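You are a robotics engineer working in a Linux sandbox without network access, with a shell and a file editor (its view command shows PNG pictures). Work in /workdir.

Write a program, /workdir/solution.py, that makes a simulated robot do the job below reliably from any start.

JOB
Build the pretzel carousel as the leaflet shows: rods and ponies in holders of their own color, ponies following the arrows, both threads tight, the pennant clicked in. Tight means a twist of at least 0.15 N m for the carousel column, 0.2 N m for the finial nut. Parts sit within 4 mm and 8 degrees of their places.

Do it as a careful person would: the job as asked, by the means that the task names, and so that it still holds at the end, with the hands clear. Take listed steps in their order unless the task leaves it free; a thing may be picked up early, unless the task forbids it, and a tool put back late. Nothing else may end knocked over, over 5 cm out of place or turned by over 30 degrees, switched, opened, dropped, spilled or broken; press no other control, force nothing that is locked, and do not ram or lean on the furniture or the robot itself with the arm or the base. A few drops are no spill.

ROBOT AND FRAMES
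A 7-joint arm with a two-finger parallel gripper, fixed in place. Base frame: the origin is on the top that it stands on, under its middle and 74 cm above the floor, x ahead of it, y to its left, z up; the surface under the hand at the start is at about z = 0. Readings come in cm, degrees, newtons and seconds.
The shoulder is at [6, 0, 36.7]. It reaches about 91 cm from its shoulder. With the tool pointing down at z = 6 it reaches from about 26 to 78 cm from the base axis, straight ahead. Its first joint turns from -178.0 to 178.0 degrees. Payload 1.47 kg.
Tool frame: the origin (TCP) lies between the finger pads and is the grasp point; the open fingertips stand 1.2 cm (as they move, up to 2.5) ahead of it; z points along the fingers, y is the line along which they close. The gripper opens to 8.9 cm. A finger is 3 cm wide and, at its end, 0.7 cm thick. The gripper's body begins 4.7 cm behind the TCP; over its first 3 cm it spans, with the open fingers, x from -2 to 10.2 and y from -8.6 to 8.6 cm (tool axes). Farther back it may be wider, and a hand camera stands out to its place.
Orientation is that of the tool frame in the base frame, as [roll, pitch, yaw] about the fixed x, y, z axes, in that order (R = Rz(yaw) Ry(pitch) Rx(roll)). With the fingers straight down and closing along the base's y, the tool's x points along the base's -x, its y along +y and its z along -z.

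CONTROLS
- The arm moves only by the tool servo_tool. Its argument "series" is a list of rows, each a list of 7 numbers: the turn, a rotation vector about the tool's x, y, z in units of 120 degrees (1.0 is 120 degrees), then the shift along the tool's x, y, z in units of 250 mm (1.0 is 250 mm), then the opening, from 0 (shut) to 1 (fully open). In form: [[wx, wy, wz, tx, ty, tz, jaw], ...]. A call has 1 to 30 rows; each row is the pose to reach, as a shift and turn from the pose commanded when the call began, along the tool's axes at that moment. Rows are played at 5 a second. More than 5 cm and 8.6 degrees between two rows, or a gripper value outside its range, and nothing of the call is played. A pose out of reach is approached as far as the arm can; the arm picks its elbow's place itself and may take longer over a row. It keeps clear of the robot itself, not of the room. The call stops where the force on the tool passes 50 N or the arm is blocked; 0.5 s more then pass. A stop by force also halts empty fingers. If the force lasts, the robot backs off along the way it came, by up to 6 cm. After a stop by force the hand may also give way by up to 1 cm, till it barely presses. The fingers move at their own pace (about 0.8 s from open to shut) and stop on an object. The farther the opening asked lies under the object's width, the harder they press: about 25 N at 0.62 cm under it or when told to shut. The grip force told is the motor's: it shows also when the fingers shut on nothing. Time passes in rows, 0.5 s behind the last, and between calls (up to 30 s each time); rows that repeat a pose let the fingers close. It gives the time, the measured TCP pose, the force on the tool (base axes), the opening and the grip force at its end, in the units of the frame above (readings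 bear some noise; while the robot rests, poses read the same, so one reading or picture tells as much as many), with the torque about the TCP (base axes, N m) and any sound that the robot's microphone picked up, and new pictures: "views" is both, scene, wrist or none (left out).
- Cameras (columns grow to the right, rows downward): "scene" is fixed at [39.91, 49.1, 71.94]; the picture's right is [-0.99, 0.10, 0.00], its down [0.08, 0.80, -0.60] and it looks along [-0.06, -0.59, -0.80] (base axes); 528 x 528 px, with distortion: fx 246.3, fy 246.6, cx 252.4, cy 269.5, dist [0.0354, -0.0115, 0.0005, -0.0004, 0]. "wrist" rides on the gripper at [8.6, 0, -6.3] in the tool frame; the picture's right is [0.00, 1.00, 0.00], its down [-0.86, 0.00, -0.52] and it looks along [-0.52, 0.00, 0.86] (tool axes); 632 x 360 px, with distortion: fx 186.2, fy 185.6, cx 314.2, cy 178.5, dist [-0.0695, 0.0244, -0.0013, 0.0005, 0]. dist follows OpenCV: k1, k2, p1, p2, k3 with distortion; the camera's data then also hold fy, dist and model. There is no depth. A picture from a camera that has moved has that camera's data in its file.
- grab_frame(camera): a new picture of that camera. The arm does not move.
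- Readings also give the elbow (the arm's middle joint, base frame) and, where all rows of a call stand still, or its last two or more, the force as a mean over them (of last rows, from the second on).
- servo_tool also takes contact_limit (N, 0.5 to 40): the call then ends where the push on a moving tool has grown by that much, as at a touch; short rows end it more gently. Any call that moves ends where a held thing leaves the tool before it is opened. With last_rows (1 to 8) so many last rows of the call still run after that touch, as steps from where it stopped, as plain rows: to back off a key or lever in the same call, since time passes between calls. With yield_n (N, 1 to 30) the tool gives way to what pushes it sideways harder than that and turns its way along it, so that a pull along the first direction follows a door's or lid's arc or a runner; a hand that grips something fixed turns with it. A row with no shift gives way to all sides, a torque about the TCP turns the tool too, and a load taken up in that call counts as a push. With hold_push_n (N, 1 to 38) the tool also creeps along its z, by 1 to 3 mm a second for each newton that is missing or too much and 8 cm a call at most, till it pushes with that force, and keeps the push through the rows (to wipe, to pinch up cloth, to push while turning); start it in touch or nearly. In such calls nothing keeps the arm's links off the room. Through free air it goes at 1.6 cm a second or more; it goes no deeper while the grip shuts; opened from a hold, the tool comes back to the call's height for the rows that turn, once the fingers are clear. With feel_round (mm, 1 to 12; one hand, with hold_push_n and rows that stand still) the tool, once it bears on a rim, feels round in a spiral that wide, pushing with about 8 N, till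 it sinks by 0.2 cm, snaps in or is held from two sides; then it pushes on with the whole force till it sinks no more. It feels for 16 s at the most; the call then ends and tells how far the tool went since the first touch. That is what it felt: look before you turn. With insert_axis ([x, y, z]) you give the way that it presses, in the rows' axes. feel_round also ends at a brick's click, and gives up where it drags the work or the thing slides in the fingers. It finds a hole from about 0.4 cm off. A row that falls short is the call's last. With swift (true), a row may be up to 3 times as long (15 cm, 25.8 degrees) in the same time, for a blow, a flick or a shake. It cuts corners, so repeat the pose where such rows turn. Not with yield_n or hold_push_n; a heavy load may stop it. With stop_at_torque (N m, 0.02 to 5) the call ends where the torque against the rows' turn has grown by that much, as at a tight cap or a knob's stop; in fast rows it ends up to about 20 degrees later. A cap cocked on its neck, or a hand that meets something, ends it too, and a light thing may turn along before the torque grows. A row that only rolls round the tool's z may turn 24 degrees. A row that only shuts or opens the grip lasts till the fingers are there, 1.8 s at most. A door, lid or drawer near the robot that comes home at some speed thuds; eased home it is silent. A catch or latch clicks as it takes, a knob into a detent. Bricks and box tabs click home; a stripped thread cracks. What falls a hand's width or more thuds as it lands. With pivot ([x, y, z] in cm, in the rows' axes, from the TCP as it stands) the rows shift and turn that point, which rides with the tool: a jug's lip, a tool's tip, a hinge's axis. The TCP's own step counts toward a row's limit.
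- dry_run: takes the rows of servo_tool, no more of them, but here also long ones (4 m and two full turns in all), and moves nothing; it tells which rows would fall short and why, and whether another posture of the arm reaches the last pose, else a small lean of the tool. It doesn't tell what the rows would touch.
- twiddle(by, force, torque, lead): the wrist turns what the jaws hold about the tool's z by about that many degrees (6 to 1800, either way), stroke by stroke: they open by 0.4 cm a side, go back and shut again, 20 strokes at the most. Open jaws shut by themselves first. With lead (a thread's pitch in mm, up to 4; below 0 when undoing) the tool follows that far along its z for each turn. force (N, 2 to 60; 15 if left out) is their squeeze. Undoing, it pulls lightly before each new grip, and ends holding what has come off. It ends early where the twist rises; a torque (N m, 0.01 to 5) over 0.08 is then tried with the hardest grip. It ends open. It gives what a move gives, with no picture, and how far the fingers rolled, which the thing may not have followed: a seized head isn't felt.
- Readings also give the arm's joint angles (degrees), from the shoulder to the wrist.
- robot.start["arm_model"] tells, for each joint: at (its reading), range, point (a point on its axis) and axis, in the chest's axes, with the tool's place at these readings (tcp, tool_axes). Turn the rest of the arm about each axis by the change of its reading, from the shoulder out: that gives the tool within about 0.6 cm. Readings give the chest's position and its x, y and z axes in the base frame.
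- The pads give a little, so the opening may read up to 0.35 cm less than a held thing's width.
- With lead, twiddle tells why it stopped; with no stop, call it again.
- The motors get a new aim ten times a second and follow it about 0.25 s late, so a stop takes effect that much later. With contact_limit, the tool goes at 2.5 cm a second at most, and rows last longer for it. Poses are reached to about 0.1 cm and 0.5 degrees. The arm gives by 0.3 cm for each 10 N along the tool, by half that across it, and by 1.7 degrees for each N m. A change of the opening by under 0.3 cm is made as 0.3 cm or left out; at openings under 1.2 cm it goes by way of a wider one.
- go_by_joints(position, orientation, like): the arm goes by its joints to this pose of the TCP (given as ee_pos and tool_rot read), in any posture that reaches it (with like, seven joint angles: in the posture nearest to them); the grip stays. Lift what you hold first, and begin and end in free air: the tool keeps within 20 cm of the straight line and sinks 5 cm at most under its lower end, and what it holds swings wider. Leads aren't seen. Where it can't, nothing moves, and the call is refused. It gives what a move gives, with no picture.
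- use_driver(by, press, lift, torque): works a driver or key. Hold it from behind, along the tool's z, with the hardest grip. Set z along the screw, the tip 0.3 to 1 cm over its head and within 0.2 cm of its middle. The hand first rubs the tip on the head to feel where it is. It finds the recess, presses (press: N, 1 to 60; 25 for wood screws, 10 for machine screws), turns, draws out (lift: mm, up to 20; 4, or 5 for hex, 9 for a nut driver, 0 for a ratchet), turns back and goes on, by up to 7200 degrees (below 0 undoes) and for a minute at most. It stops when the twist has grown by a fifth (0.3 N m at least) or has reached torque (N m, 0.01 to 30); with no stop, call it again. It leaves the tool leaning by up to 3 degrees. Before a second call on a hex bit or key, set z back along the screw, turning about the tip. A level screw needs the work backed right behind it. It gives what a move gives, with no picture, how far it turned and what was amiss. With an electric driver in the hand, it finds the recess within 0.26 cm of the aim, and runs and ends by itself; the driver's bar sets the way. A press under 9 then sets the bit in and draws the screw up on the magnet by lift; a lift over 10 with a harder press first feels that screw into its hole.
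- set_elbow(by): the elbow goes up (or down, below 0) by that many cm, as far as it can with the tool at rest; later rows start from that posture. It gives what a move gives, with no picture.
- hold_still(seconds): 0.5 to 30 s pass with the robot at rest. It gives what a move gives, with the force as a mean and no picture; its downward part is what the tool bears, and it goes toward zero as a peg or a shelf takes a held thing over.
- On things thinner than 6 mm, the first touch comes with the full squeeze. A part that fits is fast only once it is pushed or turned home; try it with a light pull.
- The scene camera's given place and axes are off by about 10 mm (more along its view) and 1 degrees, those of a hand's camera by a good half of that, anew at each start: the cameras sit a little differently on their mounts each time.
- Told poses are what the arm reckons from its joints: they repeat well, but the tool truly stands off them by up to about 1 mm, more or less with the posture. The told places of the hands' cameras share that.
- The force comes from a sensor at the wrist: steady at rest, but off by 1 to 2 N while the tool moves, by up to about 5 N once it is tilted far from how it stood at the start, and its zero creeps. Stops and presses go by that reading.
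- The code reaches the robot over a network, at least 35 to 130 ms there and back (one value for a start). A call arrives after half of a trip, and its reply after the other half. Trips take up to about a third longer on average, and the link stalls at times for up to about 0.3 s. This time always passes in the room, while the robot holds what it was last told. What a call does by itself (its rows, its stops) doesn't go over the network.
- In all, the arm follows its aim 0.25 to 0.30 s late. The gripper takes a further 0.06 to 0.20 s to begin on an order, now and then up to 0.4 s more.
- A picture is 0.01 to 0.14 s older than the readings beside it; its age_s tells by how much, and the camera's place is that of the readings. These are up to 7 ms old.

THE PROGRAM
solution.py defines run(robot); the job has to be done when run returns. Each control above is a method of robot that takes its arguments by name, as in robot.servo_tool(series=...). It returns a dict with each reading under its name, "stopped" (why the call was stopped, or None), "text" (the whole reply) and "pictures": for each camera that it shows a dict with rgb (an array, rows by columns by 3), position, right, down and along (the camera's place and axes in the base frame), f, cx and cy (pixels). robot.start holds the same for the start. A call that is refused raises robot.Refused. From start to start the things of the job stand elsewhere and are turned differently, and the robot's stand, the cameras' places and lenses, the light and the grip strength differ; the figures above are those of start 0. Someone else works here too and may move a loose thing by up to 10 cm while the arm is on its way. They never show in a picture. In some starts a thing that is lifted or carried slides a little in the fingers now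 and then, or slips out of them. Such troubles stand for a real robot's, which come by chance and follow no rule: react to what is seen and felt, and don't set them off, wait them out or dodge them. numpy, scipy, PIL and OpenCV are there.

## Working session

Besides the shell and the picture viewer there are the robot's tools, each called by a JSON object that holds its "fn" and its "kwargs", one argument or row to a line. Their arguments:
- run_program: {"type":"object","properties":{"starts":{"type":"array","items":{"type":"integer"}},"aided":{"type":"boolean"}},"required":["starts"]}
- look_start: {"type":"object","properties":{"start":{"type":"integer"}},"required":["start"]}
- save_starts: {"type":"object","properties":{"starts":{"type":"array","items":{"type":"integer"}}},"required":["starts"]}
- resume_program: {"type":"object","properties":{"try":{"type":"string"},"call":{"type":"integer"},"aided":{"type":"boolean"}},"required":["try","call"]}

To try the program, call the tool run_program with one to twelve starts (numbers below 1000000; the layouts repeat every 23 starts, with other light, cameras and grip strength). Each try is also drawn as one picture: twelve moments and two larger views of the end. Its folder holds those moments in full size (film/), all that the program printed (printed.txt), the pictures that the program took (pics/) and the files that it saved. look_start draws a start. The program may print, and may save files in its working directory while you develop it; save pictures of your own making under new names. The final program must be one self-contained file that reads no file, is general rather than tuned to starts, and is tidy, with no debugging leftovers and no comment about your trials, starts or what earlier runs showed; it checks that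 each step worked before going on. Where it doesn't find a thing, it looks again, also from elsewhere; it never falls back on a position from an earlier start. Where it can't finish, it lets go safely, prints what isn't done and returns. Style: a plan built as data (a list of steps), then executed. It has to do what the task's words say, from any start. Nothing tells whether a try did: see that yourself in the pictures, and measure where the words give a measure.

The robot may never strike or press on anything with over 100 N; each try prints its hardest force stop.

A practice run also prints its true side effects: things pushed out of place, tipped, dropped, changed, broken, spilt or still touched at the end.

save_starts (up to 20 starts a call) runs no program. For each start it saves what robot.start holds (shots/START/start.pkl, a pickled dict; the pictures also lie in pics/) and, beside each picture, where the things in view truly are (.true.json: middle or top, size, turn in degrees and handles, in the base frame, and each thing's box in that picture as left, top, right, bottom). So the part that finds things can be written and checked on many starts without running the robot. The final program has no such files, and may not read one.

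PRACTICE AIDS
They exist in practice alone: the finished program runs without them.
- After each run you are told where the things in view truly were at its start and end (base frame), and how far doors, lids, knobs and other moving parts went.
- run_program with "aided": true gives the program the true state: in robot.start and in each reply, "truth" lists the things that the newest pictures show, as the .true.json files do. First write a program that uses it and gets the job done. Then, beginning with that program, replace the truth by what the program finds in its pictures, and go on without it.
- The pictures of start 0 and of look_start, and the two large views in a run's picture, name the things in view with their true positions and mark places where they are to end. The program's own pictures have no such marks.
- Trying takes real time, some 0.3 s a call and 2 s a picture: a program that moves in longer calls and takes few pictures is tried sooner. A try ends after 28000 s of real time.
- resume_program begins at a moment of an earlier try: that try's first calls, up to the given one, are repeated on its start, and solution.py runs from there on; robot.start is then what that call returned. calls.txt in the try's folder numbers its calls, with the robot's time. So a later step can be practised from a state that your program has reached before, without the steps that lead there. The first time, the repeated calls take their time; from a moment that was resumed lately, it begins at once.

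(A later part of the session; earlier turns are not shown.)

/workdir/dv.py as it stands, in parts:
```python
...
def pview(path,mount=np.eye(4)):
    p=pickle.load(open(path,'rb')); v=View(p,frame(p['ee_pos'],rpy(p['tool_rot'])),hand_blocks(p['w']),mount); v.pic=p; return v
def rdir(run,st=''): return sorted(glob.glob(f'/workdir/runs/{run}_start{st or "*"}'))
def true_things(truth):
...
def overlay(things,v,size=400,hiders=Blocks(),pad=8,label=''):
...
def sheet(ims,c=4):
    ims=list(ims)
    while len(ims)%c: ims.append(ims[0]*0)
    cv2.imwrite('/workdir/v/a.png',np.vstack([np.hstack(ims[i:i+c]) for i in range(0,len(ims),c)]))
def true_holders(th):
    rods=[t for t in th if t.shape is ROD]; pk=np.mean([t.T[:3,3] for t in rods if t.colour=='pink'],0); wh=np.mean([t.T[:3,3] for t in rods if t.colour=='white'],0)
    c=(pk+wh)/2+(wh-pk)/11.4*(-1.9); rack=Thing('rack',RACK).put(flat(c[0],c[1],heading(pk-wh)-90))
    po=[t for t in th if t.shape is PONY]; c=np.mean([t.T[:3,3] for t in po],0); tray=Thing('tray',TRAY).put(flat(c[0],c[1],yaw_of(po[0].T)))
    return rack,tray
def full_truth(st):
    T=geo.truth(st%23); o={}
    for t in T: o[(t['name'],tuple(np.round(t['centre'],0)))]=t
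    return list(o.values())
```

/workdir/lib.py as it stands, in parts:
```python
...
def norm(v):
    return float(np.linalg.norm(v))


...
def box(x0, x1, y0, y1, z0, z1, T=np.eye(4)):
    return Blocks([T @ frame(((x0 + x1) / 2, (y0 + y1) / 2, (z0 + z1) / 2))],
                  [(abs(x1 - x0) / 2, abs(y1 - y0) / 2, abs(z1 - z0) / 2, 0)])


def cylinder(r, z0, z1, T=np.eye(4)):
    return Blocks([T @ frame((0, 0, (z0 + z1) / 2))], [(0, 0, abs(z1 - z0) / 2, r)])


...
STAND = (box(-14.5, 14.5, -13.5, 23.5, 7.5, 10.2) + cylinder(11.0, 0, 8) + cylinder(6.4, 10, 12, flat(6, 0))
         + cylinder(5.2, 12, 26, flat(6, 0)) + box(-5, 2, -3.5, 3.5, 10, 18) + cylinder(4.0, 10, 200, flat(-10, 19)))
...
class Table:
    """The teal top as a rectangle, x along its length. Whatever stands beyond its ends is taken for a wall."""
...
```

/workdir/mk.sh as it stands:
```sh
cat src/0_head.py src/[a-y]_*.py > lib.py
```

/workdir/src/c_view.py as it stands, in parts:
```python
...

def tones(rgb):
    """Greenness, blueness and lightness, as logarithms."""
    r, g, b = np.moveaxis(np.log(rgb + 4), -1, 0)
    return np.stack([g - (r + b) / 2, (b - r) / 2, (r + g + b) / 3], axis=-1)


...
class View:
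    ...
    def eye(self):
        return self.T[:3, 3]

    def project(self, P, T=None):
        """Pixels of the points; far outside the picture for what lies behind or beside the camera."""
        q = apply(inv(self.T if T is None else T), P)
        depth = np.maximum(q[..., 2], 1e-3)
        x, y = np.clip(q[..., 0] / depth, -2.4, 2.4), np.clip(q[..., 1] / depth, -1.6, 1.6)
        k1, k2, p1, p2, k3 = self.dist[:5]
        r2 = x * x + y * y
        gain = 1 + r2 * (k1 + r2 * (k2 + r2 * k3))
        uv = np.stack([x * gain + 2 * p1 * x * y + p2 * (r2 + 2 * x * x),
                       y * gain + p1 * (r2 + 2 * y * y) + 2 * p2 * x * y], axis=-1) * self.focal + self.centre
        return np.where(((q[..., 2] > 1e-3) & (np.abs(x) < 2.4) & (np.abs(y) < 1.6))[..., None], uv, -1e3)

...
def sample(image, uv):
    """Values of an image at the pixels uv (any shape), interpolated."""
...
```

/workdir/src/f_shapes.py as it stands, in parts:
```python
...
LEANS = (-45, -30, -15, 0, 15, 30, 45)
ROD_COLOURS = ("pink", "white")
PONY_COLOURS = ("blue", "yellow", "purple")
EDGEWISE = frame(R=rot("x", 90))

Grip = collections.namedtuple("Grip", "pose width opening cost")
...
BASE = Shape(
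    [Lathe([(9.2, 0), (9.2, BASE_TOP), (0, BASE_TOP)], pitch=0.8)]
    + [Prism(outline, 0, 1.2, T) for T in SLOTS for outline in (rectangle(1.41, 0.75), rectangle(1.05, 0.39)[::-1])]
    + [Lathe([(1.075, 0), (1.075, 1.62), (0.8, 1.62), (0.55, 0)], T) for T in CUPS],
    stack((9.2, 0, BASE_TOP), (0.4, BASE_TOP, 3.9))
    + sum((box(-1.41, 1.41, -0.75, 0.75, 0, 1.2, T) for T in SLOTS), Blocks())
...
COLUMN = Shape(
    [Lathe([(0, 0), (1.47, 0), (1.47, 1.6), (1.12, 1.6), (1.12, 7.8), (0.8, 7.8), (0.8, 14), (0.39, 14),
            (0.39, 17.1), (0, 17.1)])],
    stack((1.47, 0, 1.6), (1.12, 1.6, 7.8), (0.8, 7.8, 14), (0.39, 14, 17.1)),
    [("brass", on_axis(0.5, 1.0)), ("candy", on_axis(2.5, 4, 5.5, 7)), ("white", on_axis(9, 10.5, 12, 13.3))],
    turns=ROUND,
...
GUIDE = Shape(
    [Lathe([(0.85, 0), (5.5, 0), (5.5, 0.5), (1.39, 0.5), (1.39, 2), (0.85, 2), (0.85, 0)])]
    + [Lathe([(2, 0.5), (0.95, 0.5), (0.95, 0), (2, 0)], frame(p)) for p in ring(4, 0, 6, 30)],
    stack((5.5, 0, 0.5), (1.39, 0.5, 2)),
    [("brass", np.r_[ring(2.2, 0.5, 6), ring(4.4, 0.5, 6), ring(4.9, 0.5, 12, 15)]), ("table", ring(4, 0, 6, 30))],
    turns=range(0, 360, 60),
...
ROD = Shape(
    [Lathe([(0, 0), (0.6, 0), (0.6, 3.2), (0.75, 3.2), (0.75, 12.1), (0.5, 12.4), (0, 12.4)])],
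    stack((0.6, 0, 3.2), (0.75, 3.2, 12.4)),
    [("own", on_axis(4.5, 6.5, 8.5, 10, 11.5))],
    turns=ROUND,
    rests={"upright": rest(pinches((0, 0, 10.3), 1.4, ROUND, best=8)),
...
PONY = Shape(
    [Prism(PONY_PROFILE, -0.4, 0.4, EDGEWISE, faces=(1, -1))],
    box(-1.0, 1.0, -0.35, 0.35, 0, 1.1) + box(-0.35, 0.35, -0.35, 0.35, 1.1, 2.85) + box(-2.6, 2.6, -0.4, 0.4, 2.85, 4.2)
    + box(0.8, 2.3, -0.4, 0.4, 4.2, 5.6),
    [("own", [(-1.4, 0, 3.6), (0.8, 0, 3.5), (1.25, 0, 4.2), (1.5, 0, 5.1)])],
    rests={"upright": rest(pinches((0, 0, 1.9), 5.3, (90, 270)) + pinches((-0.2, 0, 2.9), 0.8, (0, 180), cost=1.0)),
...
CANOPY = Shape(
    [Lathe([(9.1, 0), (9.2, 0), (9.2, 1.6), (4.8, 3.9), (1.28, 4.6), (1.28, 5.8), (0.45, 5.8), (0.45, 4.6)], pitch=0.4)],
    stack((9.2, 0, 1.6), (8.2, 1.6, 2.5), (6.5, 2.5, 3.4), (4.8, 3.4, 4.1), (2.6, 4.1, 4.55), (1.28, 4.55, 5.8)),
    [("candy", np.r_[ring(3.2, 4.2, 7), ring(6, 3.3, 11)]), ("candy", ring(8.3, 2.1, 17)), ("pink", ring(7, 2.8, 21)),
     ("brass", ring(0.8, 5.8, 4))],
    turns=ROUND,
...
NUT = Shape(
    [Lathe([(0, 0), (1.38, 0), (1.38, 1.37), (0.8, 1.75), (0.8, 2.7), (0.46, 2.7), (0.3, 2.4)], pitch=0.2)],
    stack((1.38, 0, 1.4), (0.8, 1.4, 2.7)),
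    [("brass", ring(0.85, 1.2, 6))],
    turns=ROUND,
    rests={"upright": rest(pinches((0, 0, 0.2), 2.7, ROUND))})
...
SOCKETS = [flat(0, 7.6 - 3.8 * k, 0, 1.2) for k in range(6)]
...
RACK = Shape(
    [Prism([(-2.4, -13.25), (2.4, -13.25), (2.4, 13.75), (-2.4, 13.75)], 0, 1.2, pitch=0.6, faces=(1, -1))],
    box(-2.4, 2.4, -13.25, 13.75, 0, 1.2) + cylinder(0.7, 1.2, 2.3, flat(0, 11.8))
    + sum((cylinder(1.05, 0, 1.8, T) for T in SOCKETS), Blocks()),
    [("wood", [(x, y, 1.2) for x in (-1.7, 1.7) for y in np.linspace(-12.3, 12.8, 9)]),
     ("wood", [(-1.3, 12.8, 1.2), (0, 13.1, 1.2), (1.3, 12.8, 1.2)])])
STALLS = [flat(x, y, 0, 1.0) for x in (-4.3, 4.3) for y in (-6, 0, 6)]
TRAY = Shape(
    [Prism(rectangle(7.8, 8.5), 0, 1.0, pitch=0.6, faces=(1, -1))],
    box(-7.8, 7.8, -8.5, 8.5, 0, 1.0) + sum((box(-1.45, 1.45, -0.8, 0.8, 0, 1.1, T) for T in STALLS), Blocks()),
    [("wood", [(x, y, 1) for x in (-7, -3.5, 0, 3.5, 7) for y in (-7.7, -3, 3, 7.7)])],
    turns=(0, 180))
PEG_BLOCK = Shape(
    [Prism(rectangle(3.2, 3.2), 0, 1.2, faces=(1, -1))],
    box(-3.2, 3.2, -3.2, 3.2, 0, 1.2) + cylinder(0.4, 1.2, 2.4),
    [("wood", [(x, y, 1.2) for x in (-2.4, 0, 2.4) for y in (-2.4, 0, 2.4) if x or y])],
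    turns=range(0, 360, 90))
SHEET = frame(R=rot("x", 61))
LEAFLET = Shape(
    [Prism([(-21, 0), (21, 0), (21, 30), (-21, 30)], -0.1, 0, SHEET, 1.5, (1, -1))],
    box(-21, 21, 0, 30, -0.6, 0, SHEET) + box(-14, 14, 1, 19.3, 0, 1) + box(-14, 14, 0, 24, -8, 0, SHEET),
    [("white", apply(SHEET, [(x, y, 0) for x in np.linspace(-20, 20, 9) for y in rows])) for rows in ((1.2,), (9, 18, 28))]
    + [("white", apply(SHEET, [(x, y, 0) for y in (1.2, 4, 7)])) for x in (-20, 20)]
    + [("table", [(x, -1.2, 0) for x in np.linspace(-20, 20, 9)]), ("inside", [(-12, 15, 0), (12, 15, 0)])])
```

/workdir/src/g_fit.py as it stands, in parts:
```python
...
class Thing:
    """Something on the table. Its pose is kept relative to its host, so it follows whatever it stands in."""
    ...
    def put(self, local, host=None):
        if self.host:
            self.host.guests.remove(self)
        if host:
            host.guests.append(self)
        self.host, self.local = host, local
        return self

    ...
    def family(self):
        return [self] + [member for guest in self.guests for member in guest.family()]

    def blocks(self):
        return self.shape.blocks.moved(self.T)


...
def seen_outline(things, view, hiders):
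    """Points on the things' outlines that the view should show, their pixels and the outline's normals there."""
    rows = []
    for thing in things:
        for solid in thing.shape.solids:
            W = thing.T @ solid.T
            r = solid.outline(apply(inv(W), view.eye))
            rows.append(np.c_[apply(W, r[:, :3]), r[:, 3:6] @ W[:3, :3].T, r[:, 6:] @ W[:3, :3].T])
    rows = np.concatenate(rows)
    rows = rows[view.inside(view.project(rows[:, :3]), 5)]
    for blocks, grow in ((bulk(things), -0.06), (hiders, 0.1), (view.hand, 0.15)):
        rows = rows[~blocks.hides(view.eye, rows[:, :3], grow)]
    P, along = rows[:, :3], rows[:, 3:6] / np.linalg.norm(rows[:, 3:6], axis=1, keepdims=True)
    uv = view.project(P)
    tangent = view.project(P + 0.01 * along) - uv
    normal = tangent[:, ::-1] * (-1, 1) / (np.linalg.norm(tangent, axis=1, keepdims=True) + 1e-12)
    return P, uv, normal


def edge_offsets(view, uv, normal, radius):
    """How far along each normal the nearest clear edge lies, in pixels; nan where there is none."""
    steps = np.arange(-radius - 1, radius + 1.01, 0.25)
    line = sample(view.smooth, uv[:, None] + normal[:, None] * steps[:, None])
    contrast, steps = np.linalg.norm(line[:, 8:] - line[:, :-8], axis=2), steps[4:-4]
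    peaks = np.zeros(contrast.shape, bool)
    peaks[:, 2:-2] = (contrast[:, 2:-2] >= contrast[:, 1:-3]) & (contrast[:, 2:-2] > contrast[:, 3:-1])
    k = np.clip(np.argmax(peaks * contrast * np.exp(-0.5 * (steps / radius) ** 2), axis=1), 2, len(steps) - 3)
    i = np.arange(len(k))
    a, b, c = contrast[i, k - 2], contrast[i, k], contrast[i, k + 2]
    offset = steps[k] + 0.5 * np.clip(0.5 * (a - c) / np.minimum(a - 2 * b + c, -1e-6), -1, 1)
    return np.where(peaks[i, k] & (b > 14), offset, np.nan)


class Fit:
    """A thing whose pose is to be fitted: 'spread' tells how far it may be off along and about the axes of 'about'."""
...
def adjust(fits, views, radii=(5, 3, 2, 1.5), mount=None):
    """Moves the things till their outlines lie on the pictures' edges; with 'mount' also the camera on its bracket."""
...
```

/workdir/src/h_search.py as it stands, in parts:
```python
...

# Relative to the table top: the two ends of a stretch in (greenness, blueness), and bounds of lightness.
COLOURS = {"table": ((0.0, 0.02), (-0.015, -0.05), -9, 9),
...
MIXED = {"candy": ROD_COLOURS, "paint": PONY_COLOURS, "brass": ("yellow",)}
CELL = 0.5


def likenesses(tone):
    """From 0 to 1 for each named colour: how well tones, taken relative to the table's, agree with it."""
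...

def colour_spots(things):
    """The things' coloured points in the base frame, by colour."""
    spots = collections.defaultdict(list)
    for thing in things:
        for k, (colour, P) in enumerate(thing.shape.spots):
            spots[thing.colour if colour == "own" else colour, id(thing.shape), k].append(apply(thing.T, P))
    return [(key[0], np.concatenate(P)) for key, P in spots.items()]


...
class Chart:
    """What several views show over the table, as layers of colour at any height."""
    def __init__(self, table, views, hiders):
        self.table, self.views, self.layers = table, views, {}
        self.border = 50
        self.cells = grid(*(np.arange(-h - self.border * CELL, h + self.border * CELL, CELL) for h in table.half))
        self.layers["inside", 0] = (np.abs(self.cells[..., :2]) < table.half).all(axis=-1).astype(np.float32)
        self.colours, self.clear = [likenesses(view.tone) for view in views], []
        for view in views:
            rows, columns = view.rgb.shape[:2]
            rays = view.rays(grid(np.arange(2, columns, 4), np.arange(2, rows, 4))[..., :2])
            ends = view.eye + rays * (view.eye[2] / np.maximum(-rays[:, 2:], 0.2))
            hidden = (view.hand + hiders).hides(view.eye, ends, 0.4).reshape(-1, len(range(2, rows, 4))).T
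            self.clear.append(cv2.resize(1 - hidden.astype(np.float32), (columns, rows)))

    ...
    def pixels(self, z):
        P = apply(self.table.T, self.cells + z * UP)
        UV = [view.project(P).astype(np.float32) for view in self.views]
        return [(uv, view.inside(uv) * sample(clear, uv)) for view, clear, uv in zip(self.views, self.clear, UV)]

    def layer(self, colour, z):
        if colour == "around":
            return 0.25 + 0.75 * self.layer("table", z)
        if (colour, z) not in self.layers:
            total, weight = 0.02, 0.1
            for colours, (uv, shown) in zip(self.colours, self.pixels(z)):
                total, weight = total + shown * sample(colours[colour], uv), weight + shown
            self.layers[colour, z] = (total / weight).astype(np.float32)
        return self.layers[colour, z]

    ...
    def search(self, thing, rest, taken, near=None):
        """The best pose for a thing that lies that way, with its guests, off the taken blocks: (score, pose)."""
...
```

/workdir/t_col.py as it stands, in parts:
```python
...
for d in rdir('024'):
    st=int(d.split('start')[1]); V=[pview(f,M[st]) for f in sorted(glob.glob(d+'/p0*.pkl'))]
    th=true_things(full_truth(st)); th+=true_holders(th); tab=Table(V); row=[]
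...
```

View /workdir/v/a.png

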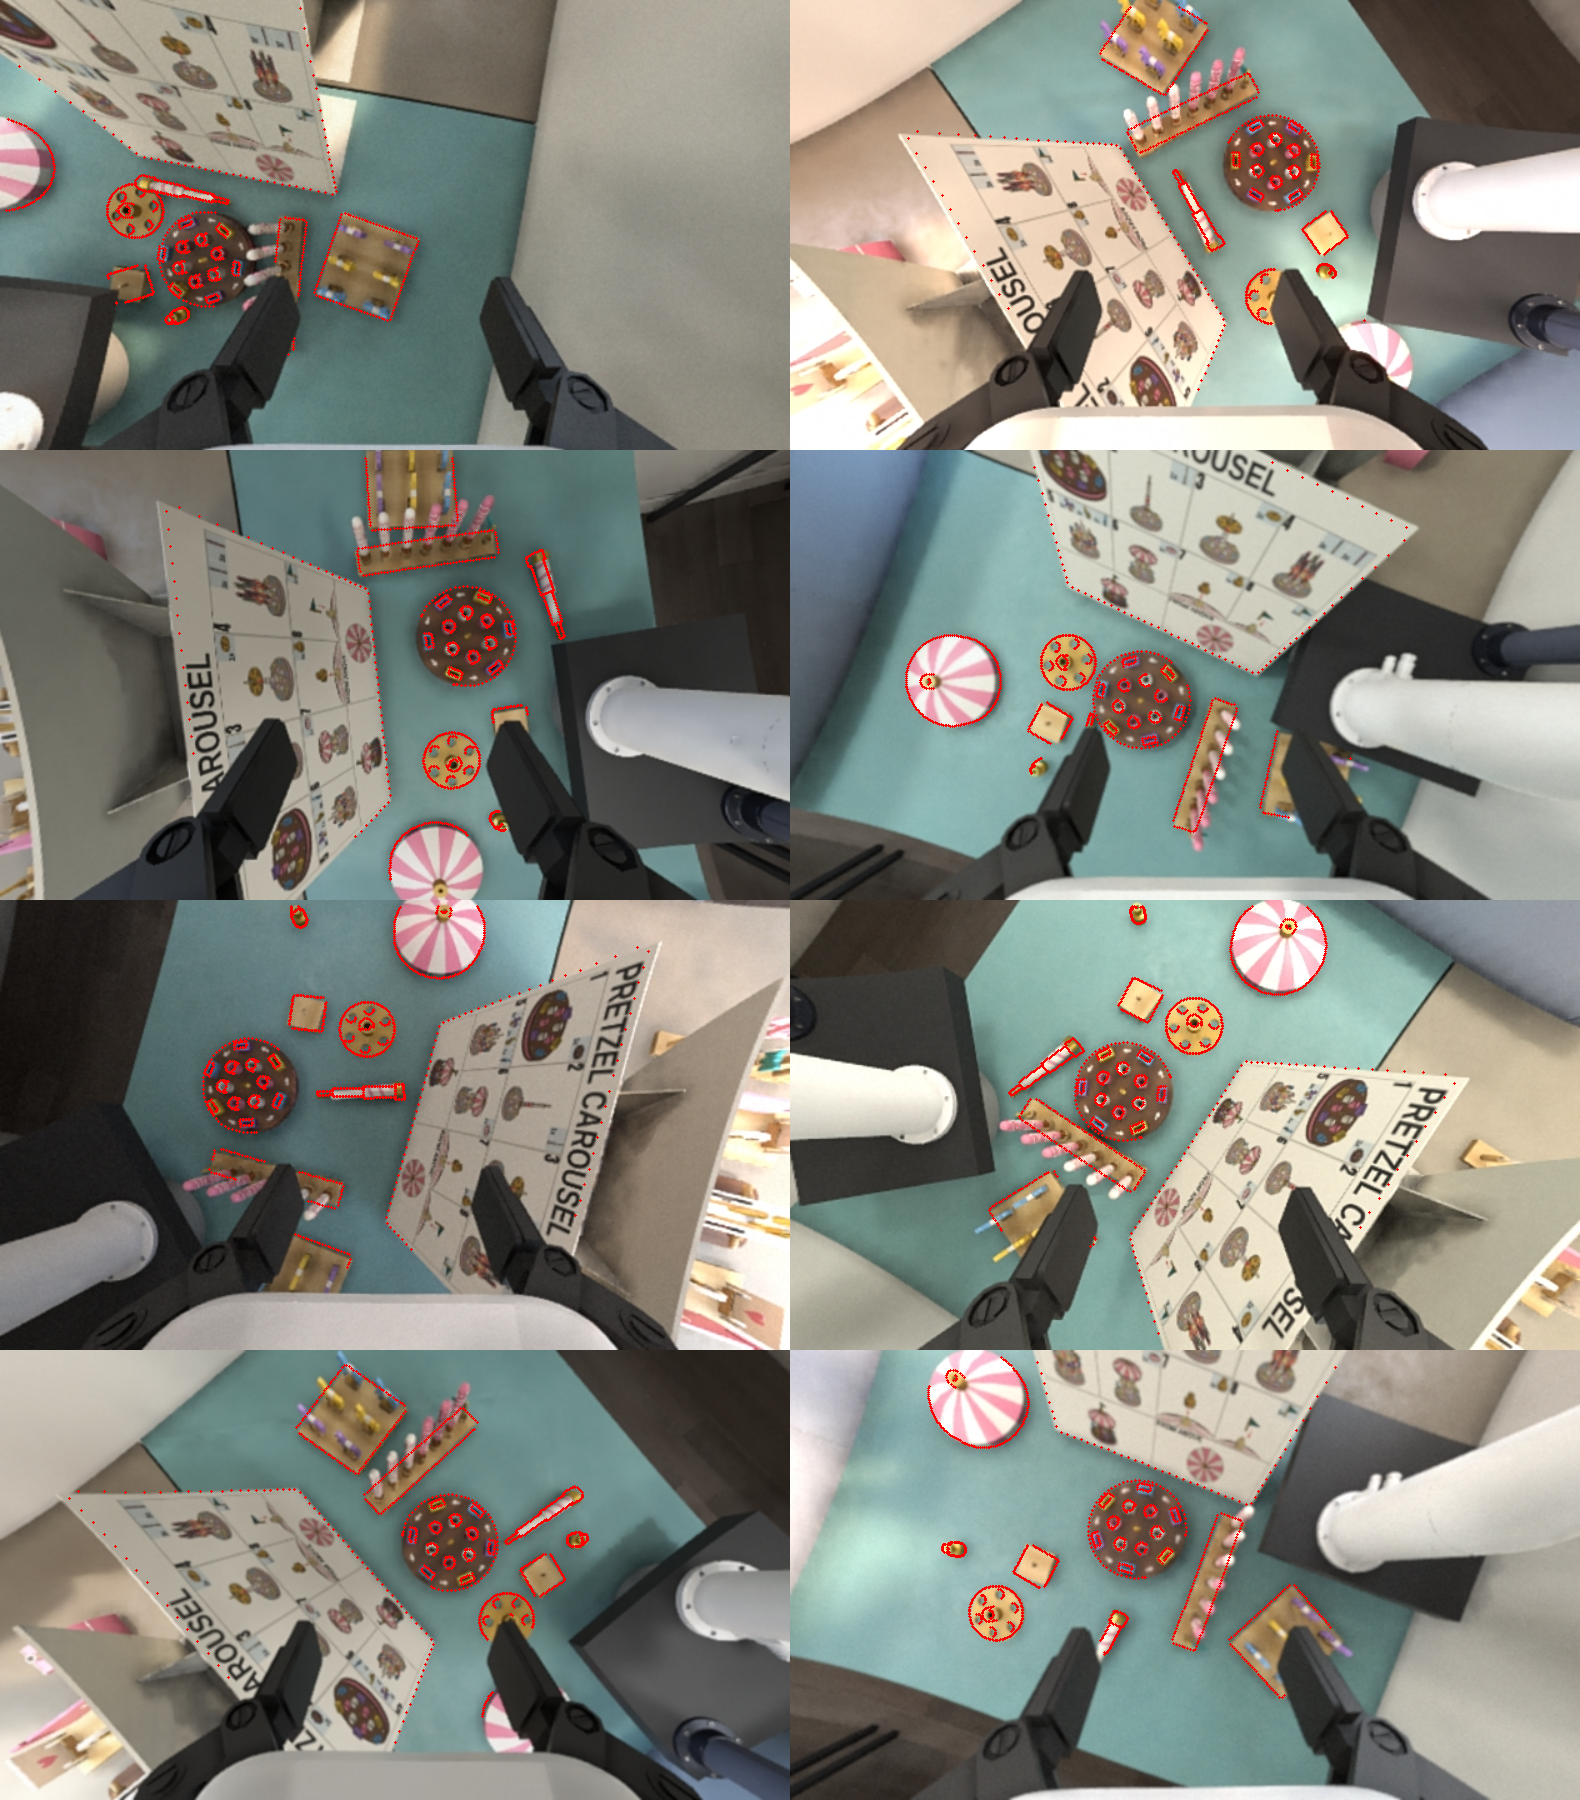

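```bash
cd /workdir && python - <<'E'
s=open('src/g_fit.py').read()
s=s.replace('''    return P, uv, normal
''','''    outward = ((view.project(P + 0.01 * rows[:, 6:]) - uv) * normal).sum(axis=1, keepdims=True)
    return P, uv, normal * np.sign(outward)
''')
s=s.replace('''    """How far along each normal the nearest clear edge lies, in pixels; nan where there is none."""
    steps = np.arange(-radius - 1, radius + 1.01, 0.25)
    line = sample(view.smooth, uv[:, None] + normal[:, None] * steps[:, None])
    contrast, steps = np.linalg.norm(line[:, 8:] - line[:, :-8], axis=2), steps[4:-4]
''','''    """Pixels along each normal to the nearest clear edge, or nan. A wide search heeds only where the table begins."""
    steps = np.arange(-radius - 1, radius + 1.01, 0.25)
    line = sample(view.colours["table"] if radius > 6 else view.smooth, uv[:, None] + normal[:, None] * steps[:, None])
    change, steps = line[:, 8:] - line[:, :-8], steps[4:-4]
    contrast = 50 * change if radius > 6 else np.linalg.norm(change, axis=2)
''')
open('src/g_fit.py','w').write(s)
h=open('src/h_search.py').read()
a=h.index('# Relative to'); b=h.index('def colour_spots')
col=h[a:b].replace('CELL = 0.5\n','')
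h=h[:a]+'CELL = 0.5\n\n\n'+h[b:]
h=h.replace("self.colours, self.clear = [likenesses(view.tone) for view in views], []","self.clear = []")
h=h.replace("for colours, (uv, shown) in zip(self.colours, self.pixels(z)):","for view, (uv, shown) in zip(self.views, self.pixels(z)):").replace("sample(colours[colour], uv)","sample(view.colours[colour], uv)")
open('src/h_search.py','w').write(h)
c=open('src/c_view.py').read()
c=c.replace("def tones(","ROD_COLOURS = (\"pink\", \"white\")\nPONY_COLOURS = (\"blue\", \"yellow\", \"purple\")\n\n"+col+"def tones(")
c=c.replace('''    def project(''','''    @functools.cached_property
    def colours(self):
        return likenesses(self.tone)

    def project(''')
open('src/c_view.py','w').write(c)
s=open('src/f_shapes.py').read()
s=s.replace('''ROD_COLOURS = ("pink", "white")
PONY_COLOURS = ("blue", "yellow", "purple")
''','').replace("(21, 30), (-21, 30)","(21, 30.4), (-21, 30.4)").replace("box(-21, 21, 0, 30, -0.6, 0, SHEET) + box(-14, 14, 1, 19.3, 0, 1)","box(-21, 21, 0, 30.4, -0.6, 0, SHEET) + box(-21, 21, 1, 19.3, 0, 0.5)")
open('src/f_shapes.py','w').write(s)
E
sh mk.sh; cat > t_find.py <<'E'
from dv import *
ims=[]
for d in rdir(sys.argv[1]):
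    st=int(d.split('start')[1]); V=[pview(f) for f in sorted(glob.glob(d+'/p0*.pkl'))[:6]]
    th=true_things(full_truth(st)); th+=true_holders(th); t0=time.time(); tab=Table(V)
    rack=Thing('rack',RACK); tray=Thing('tray',TRAY)
    for T in SOCKETS: Thing('rod',ROD,'candy').put(T,rack)
    for T in STALLS: Thing('pony',PONY,'paint').put(T,tray)
    found=[]; out=[]; ch=Chart(tab,V,STAND); taken=cylinder(11,0,8); H=STAND
    for t in [Thing('base',BASE),Thing('leaflet',LEAFLET),Thing('canopy',CANOPY),rack,tray,Thing('guide',GUIDE),Thing('peg',PEG_BLOCK),Thing('column',COLUMN),Thing('nut',NUT)]:
        s,T=ch.search(t,t.rest,taken); t.put(T); found.append(t); taken+=t.blocks()
        F=Fit(t,(1,1,0,0,0,5),hiders=H,members=[t] if t is tray else None)
        m=adjust([F],V,(9,7,4,2.5,1.5),np.eye(4) if t.name=='base' else None)
        if t.name=='leaflet': H=H+t.blocks(); ch=Chart(tab,V,H)
        e=[norm((x.T-t.T)[:2,3]) for x in th if x.shape is t.shape]
        out.append('%s %.2f %.2f %s'%(t.name[:4],s,F.match,'%.2f'%e[0] if e else ''))
    print(st,'%.1fs'%(time.time()-t0),'|'.join(out))
    if len(ims)<16:
      for t in (rack,tray,found[2],found[-2]):
        v=min(V,key=lambda v:norm(v.project(t.T[:3,3])-(316,120))); ims.append(overlay(t.family(),v,400,H))
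sheet(ims,4)
E
python t_find.py 024
```

```text
Traceback (most recent call last):
  File "/workdir/t_find.py", line 11, in <module>
    s,T=ch.search(t,t.rest,taken); t.put(T); found.append(t); taken+=t.blocks()
        ~~~~~~~~~^^^^^^^^^^^^^^^^
  File "/workdir/lib.py", line 940, in search
    score = self.scores(spots, yaw) * allowed
            ~~~~~~~~~~~^^^^^^^^^^^^
  File "/workdir/lib.py", line 919, in scores
    total += self.layer(colour, z)[i:i + rows, j:j + columns]
ValueError: operands could not be broadcast together with shapes (240,162) (0,162) (240,162) 
```

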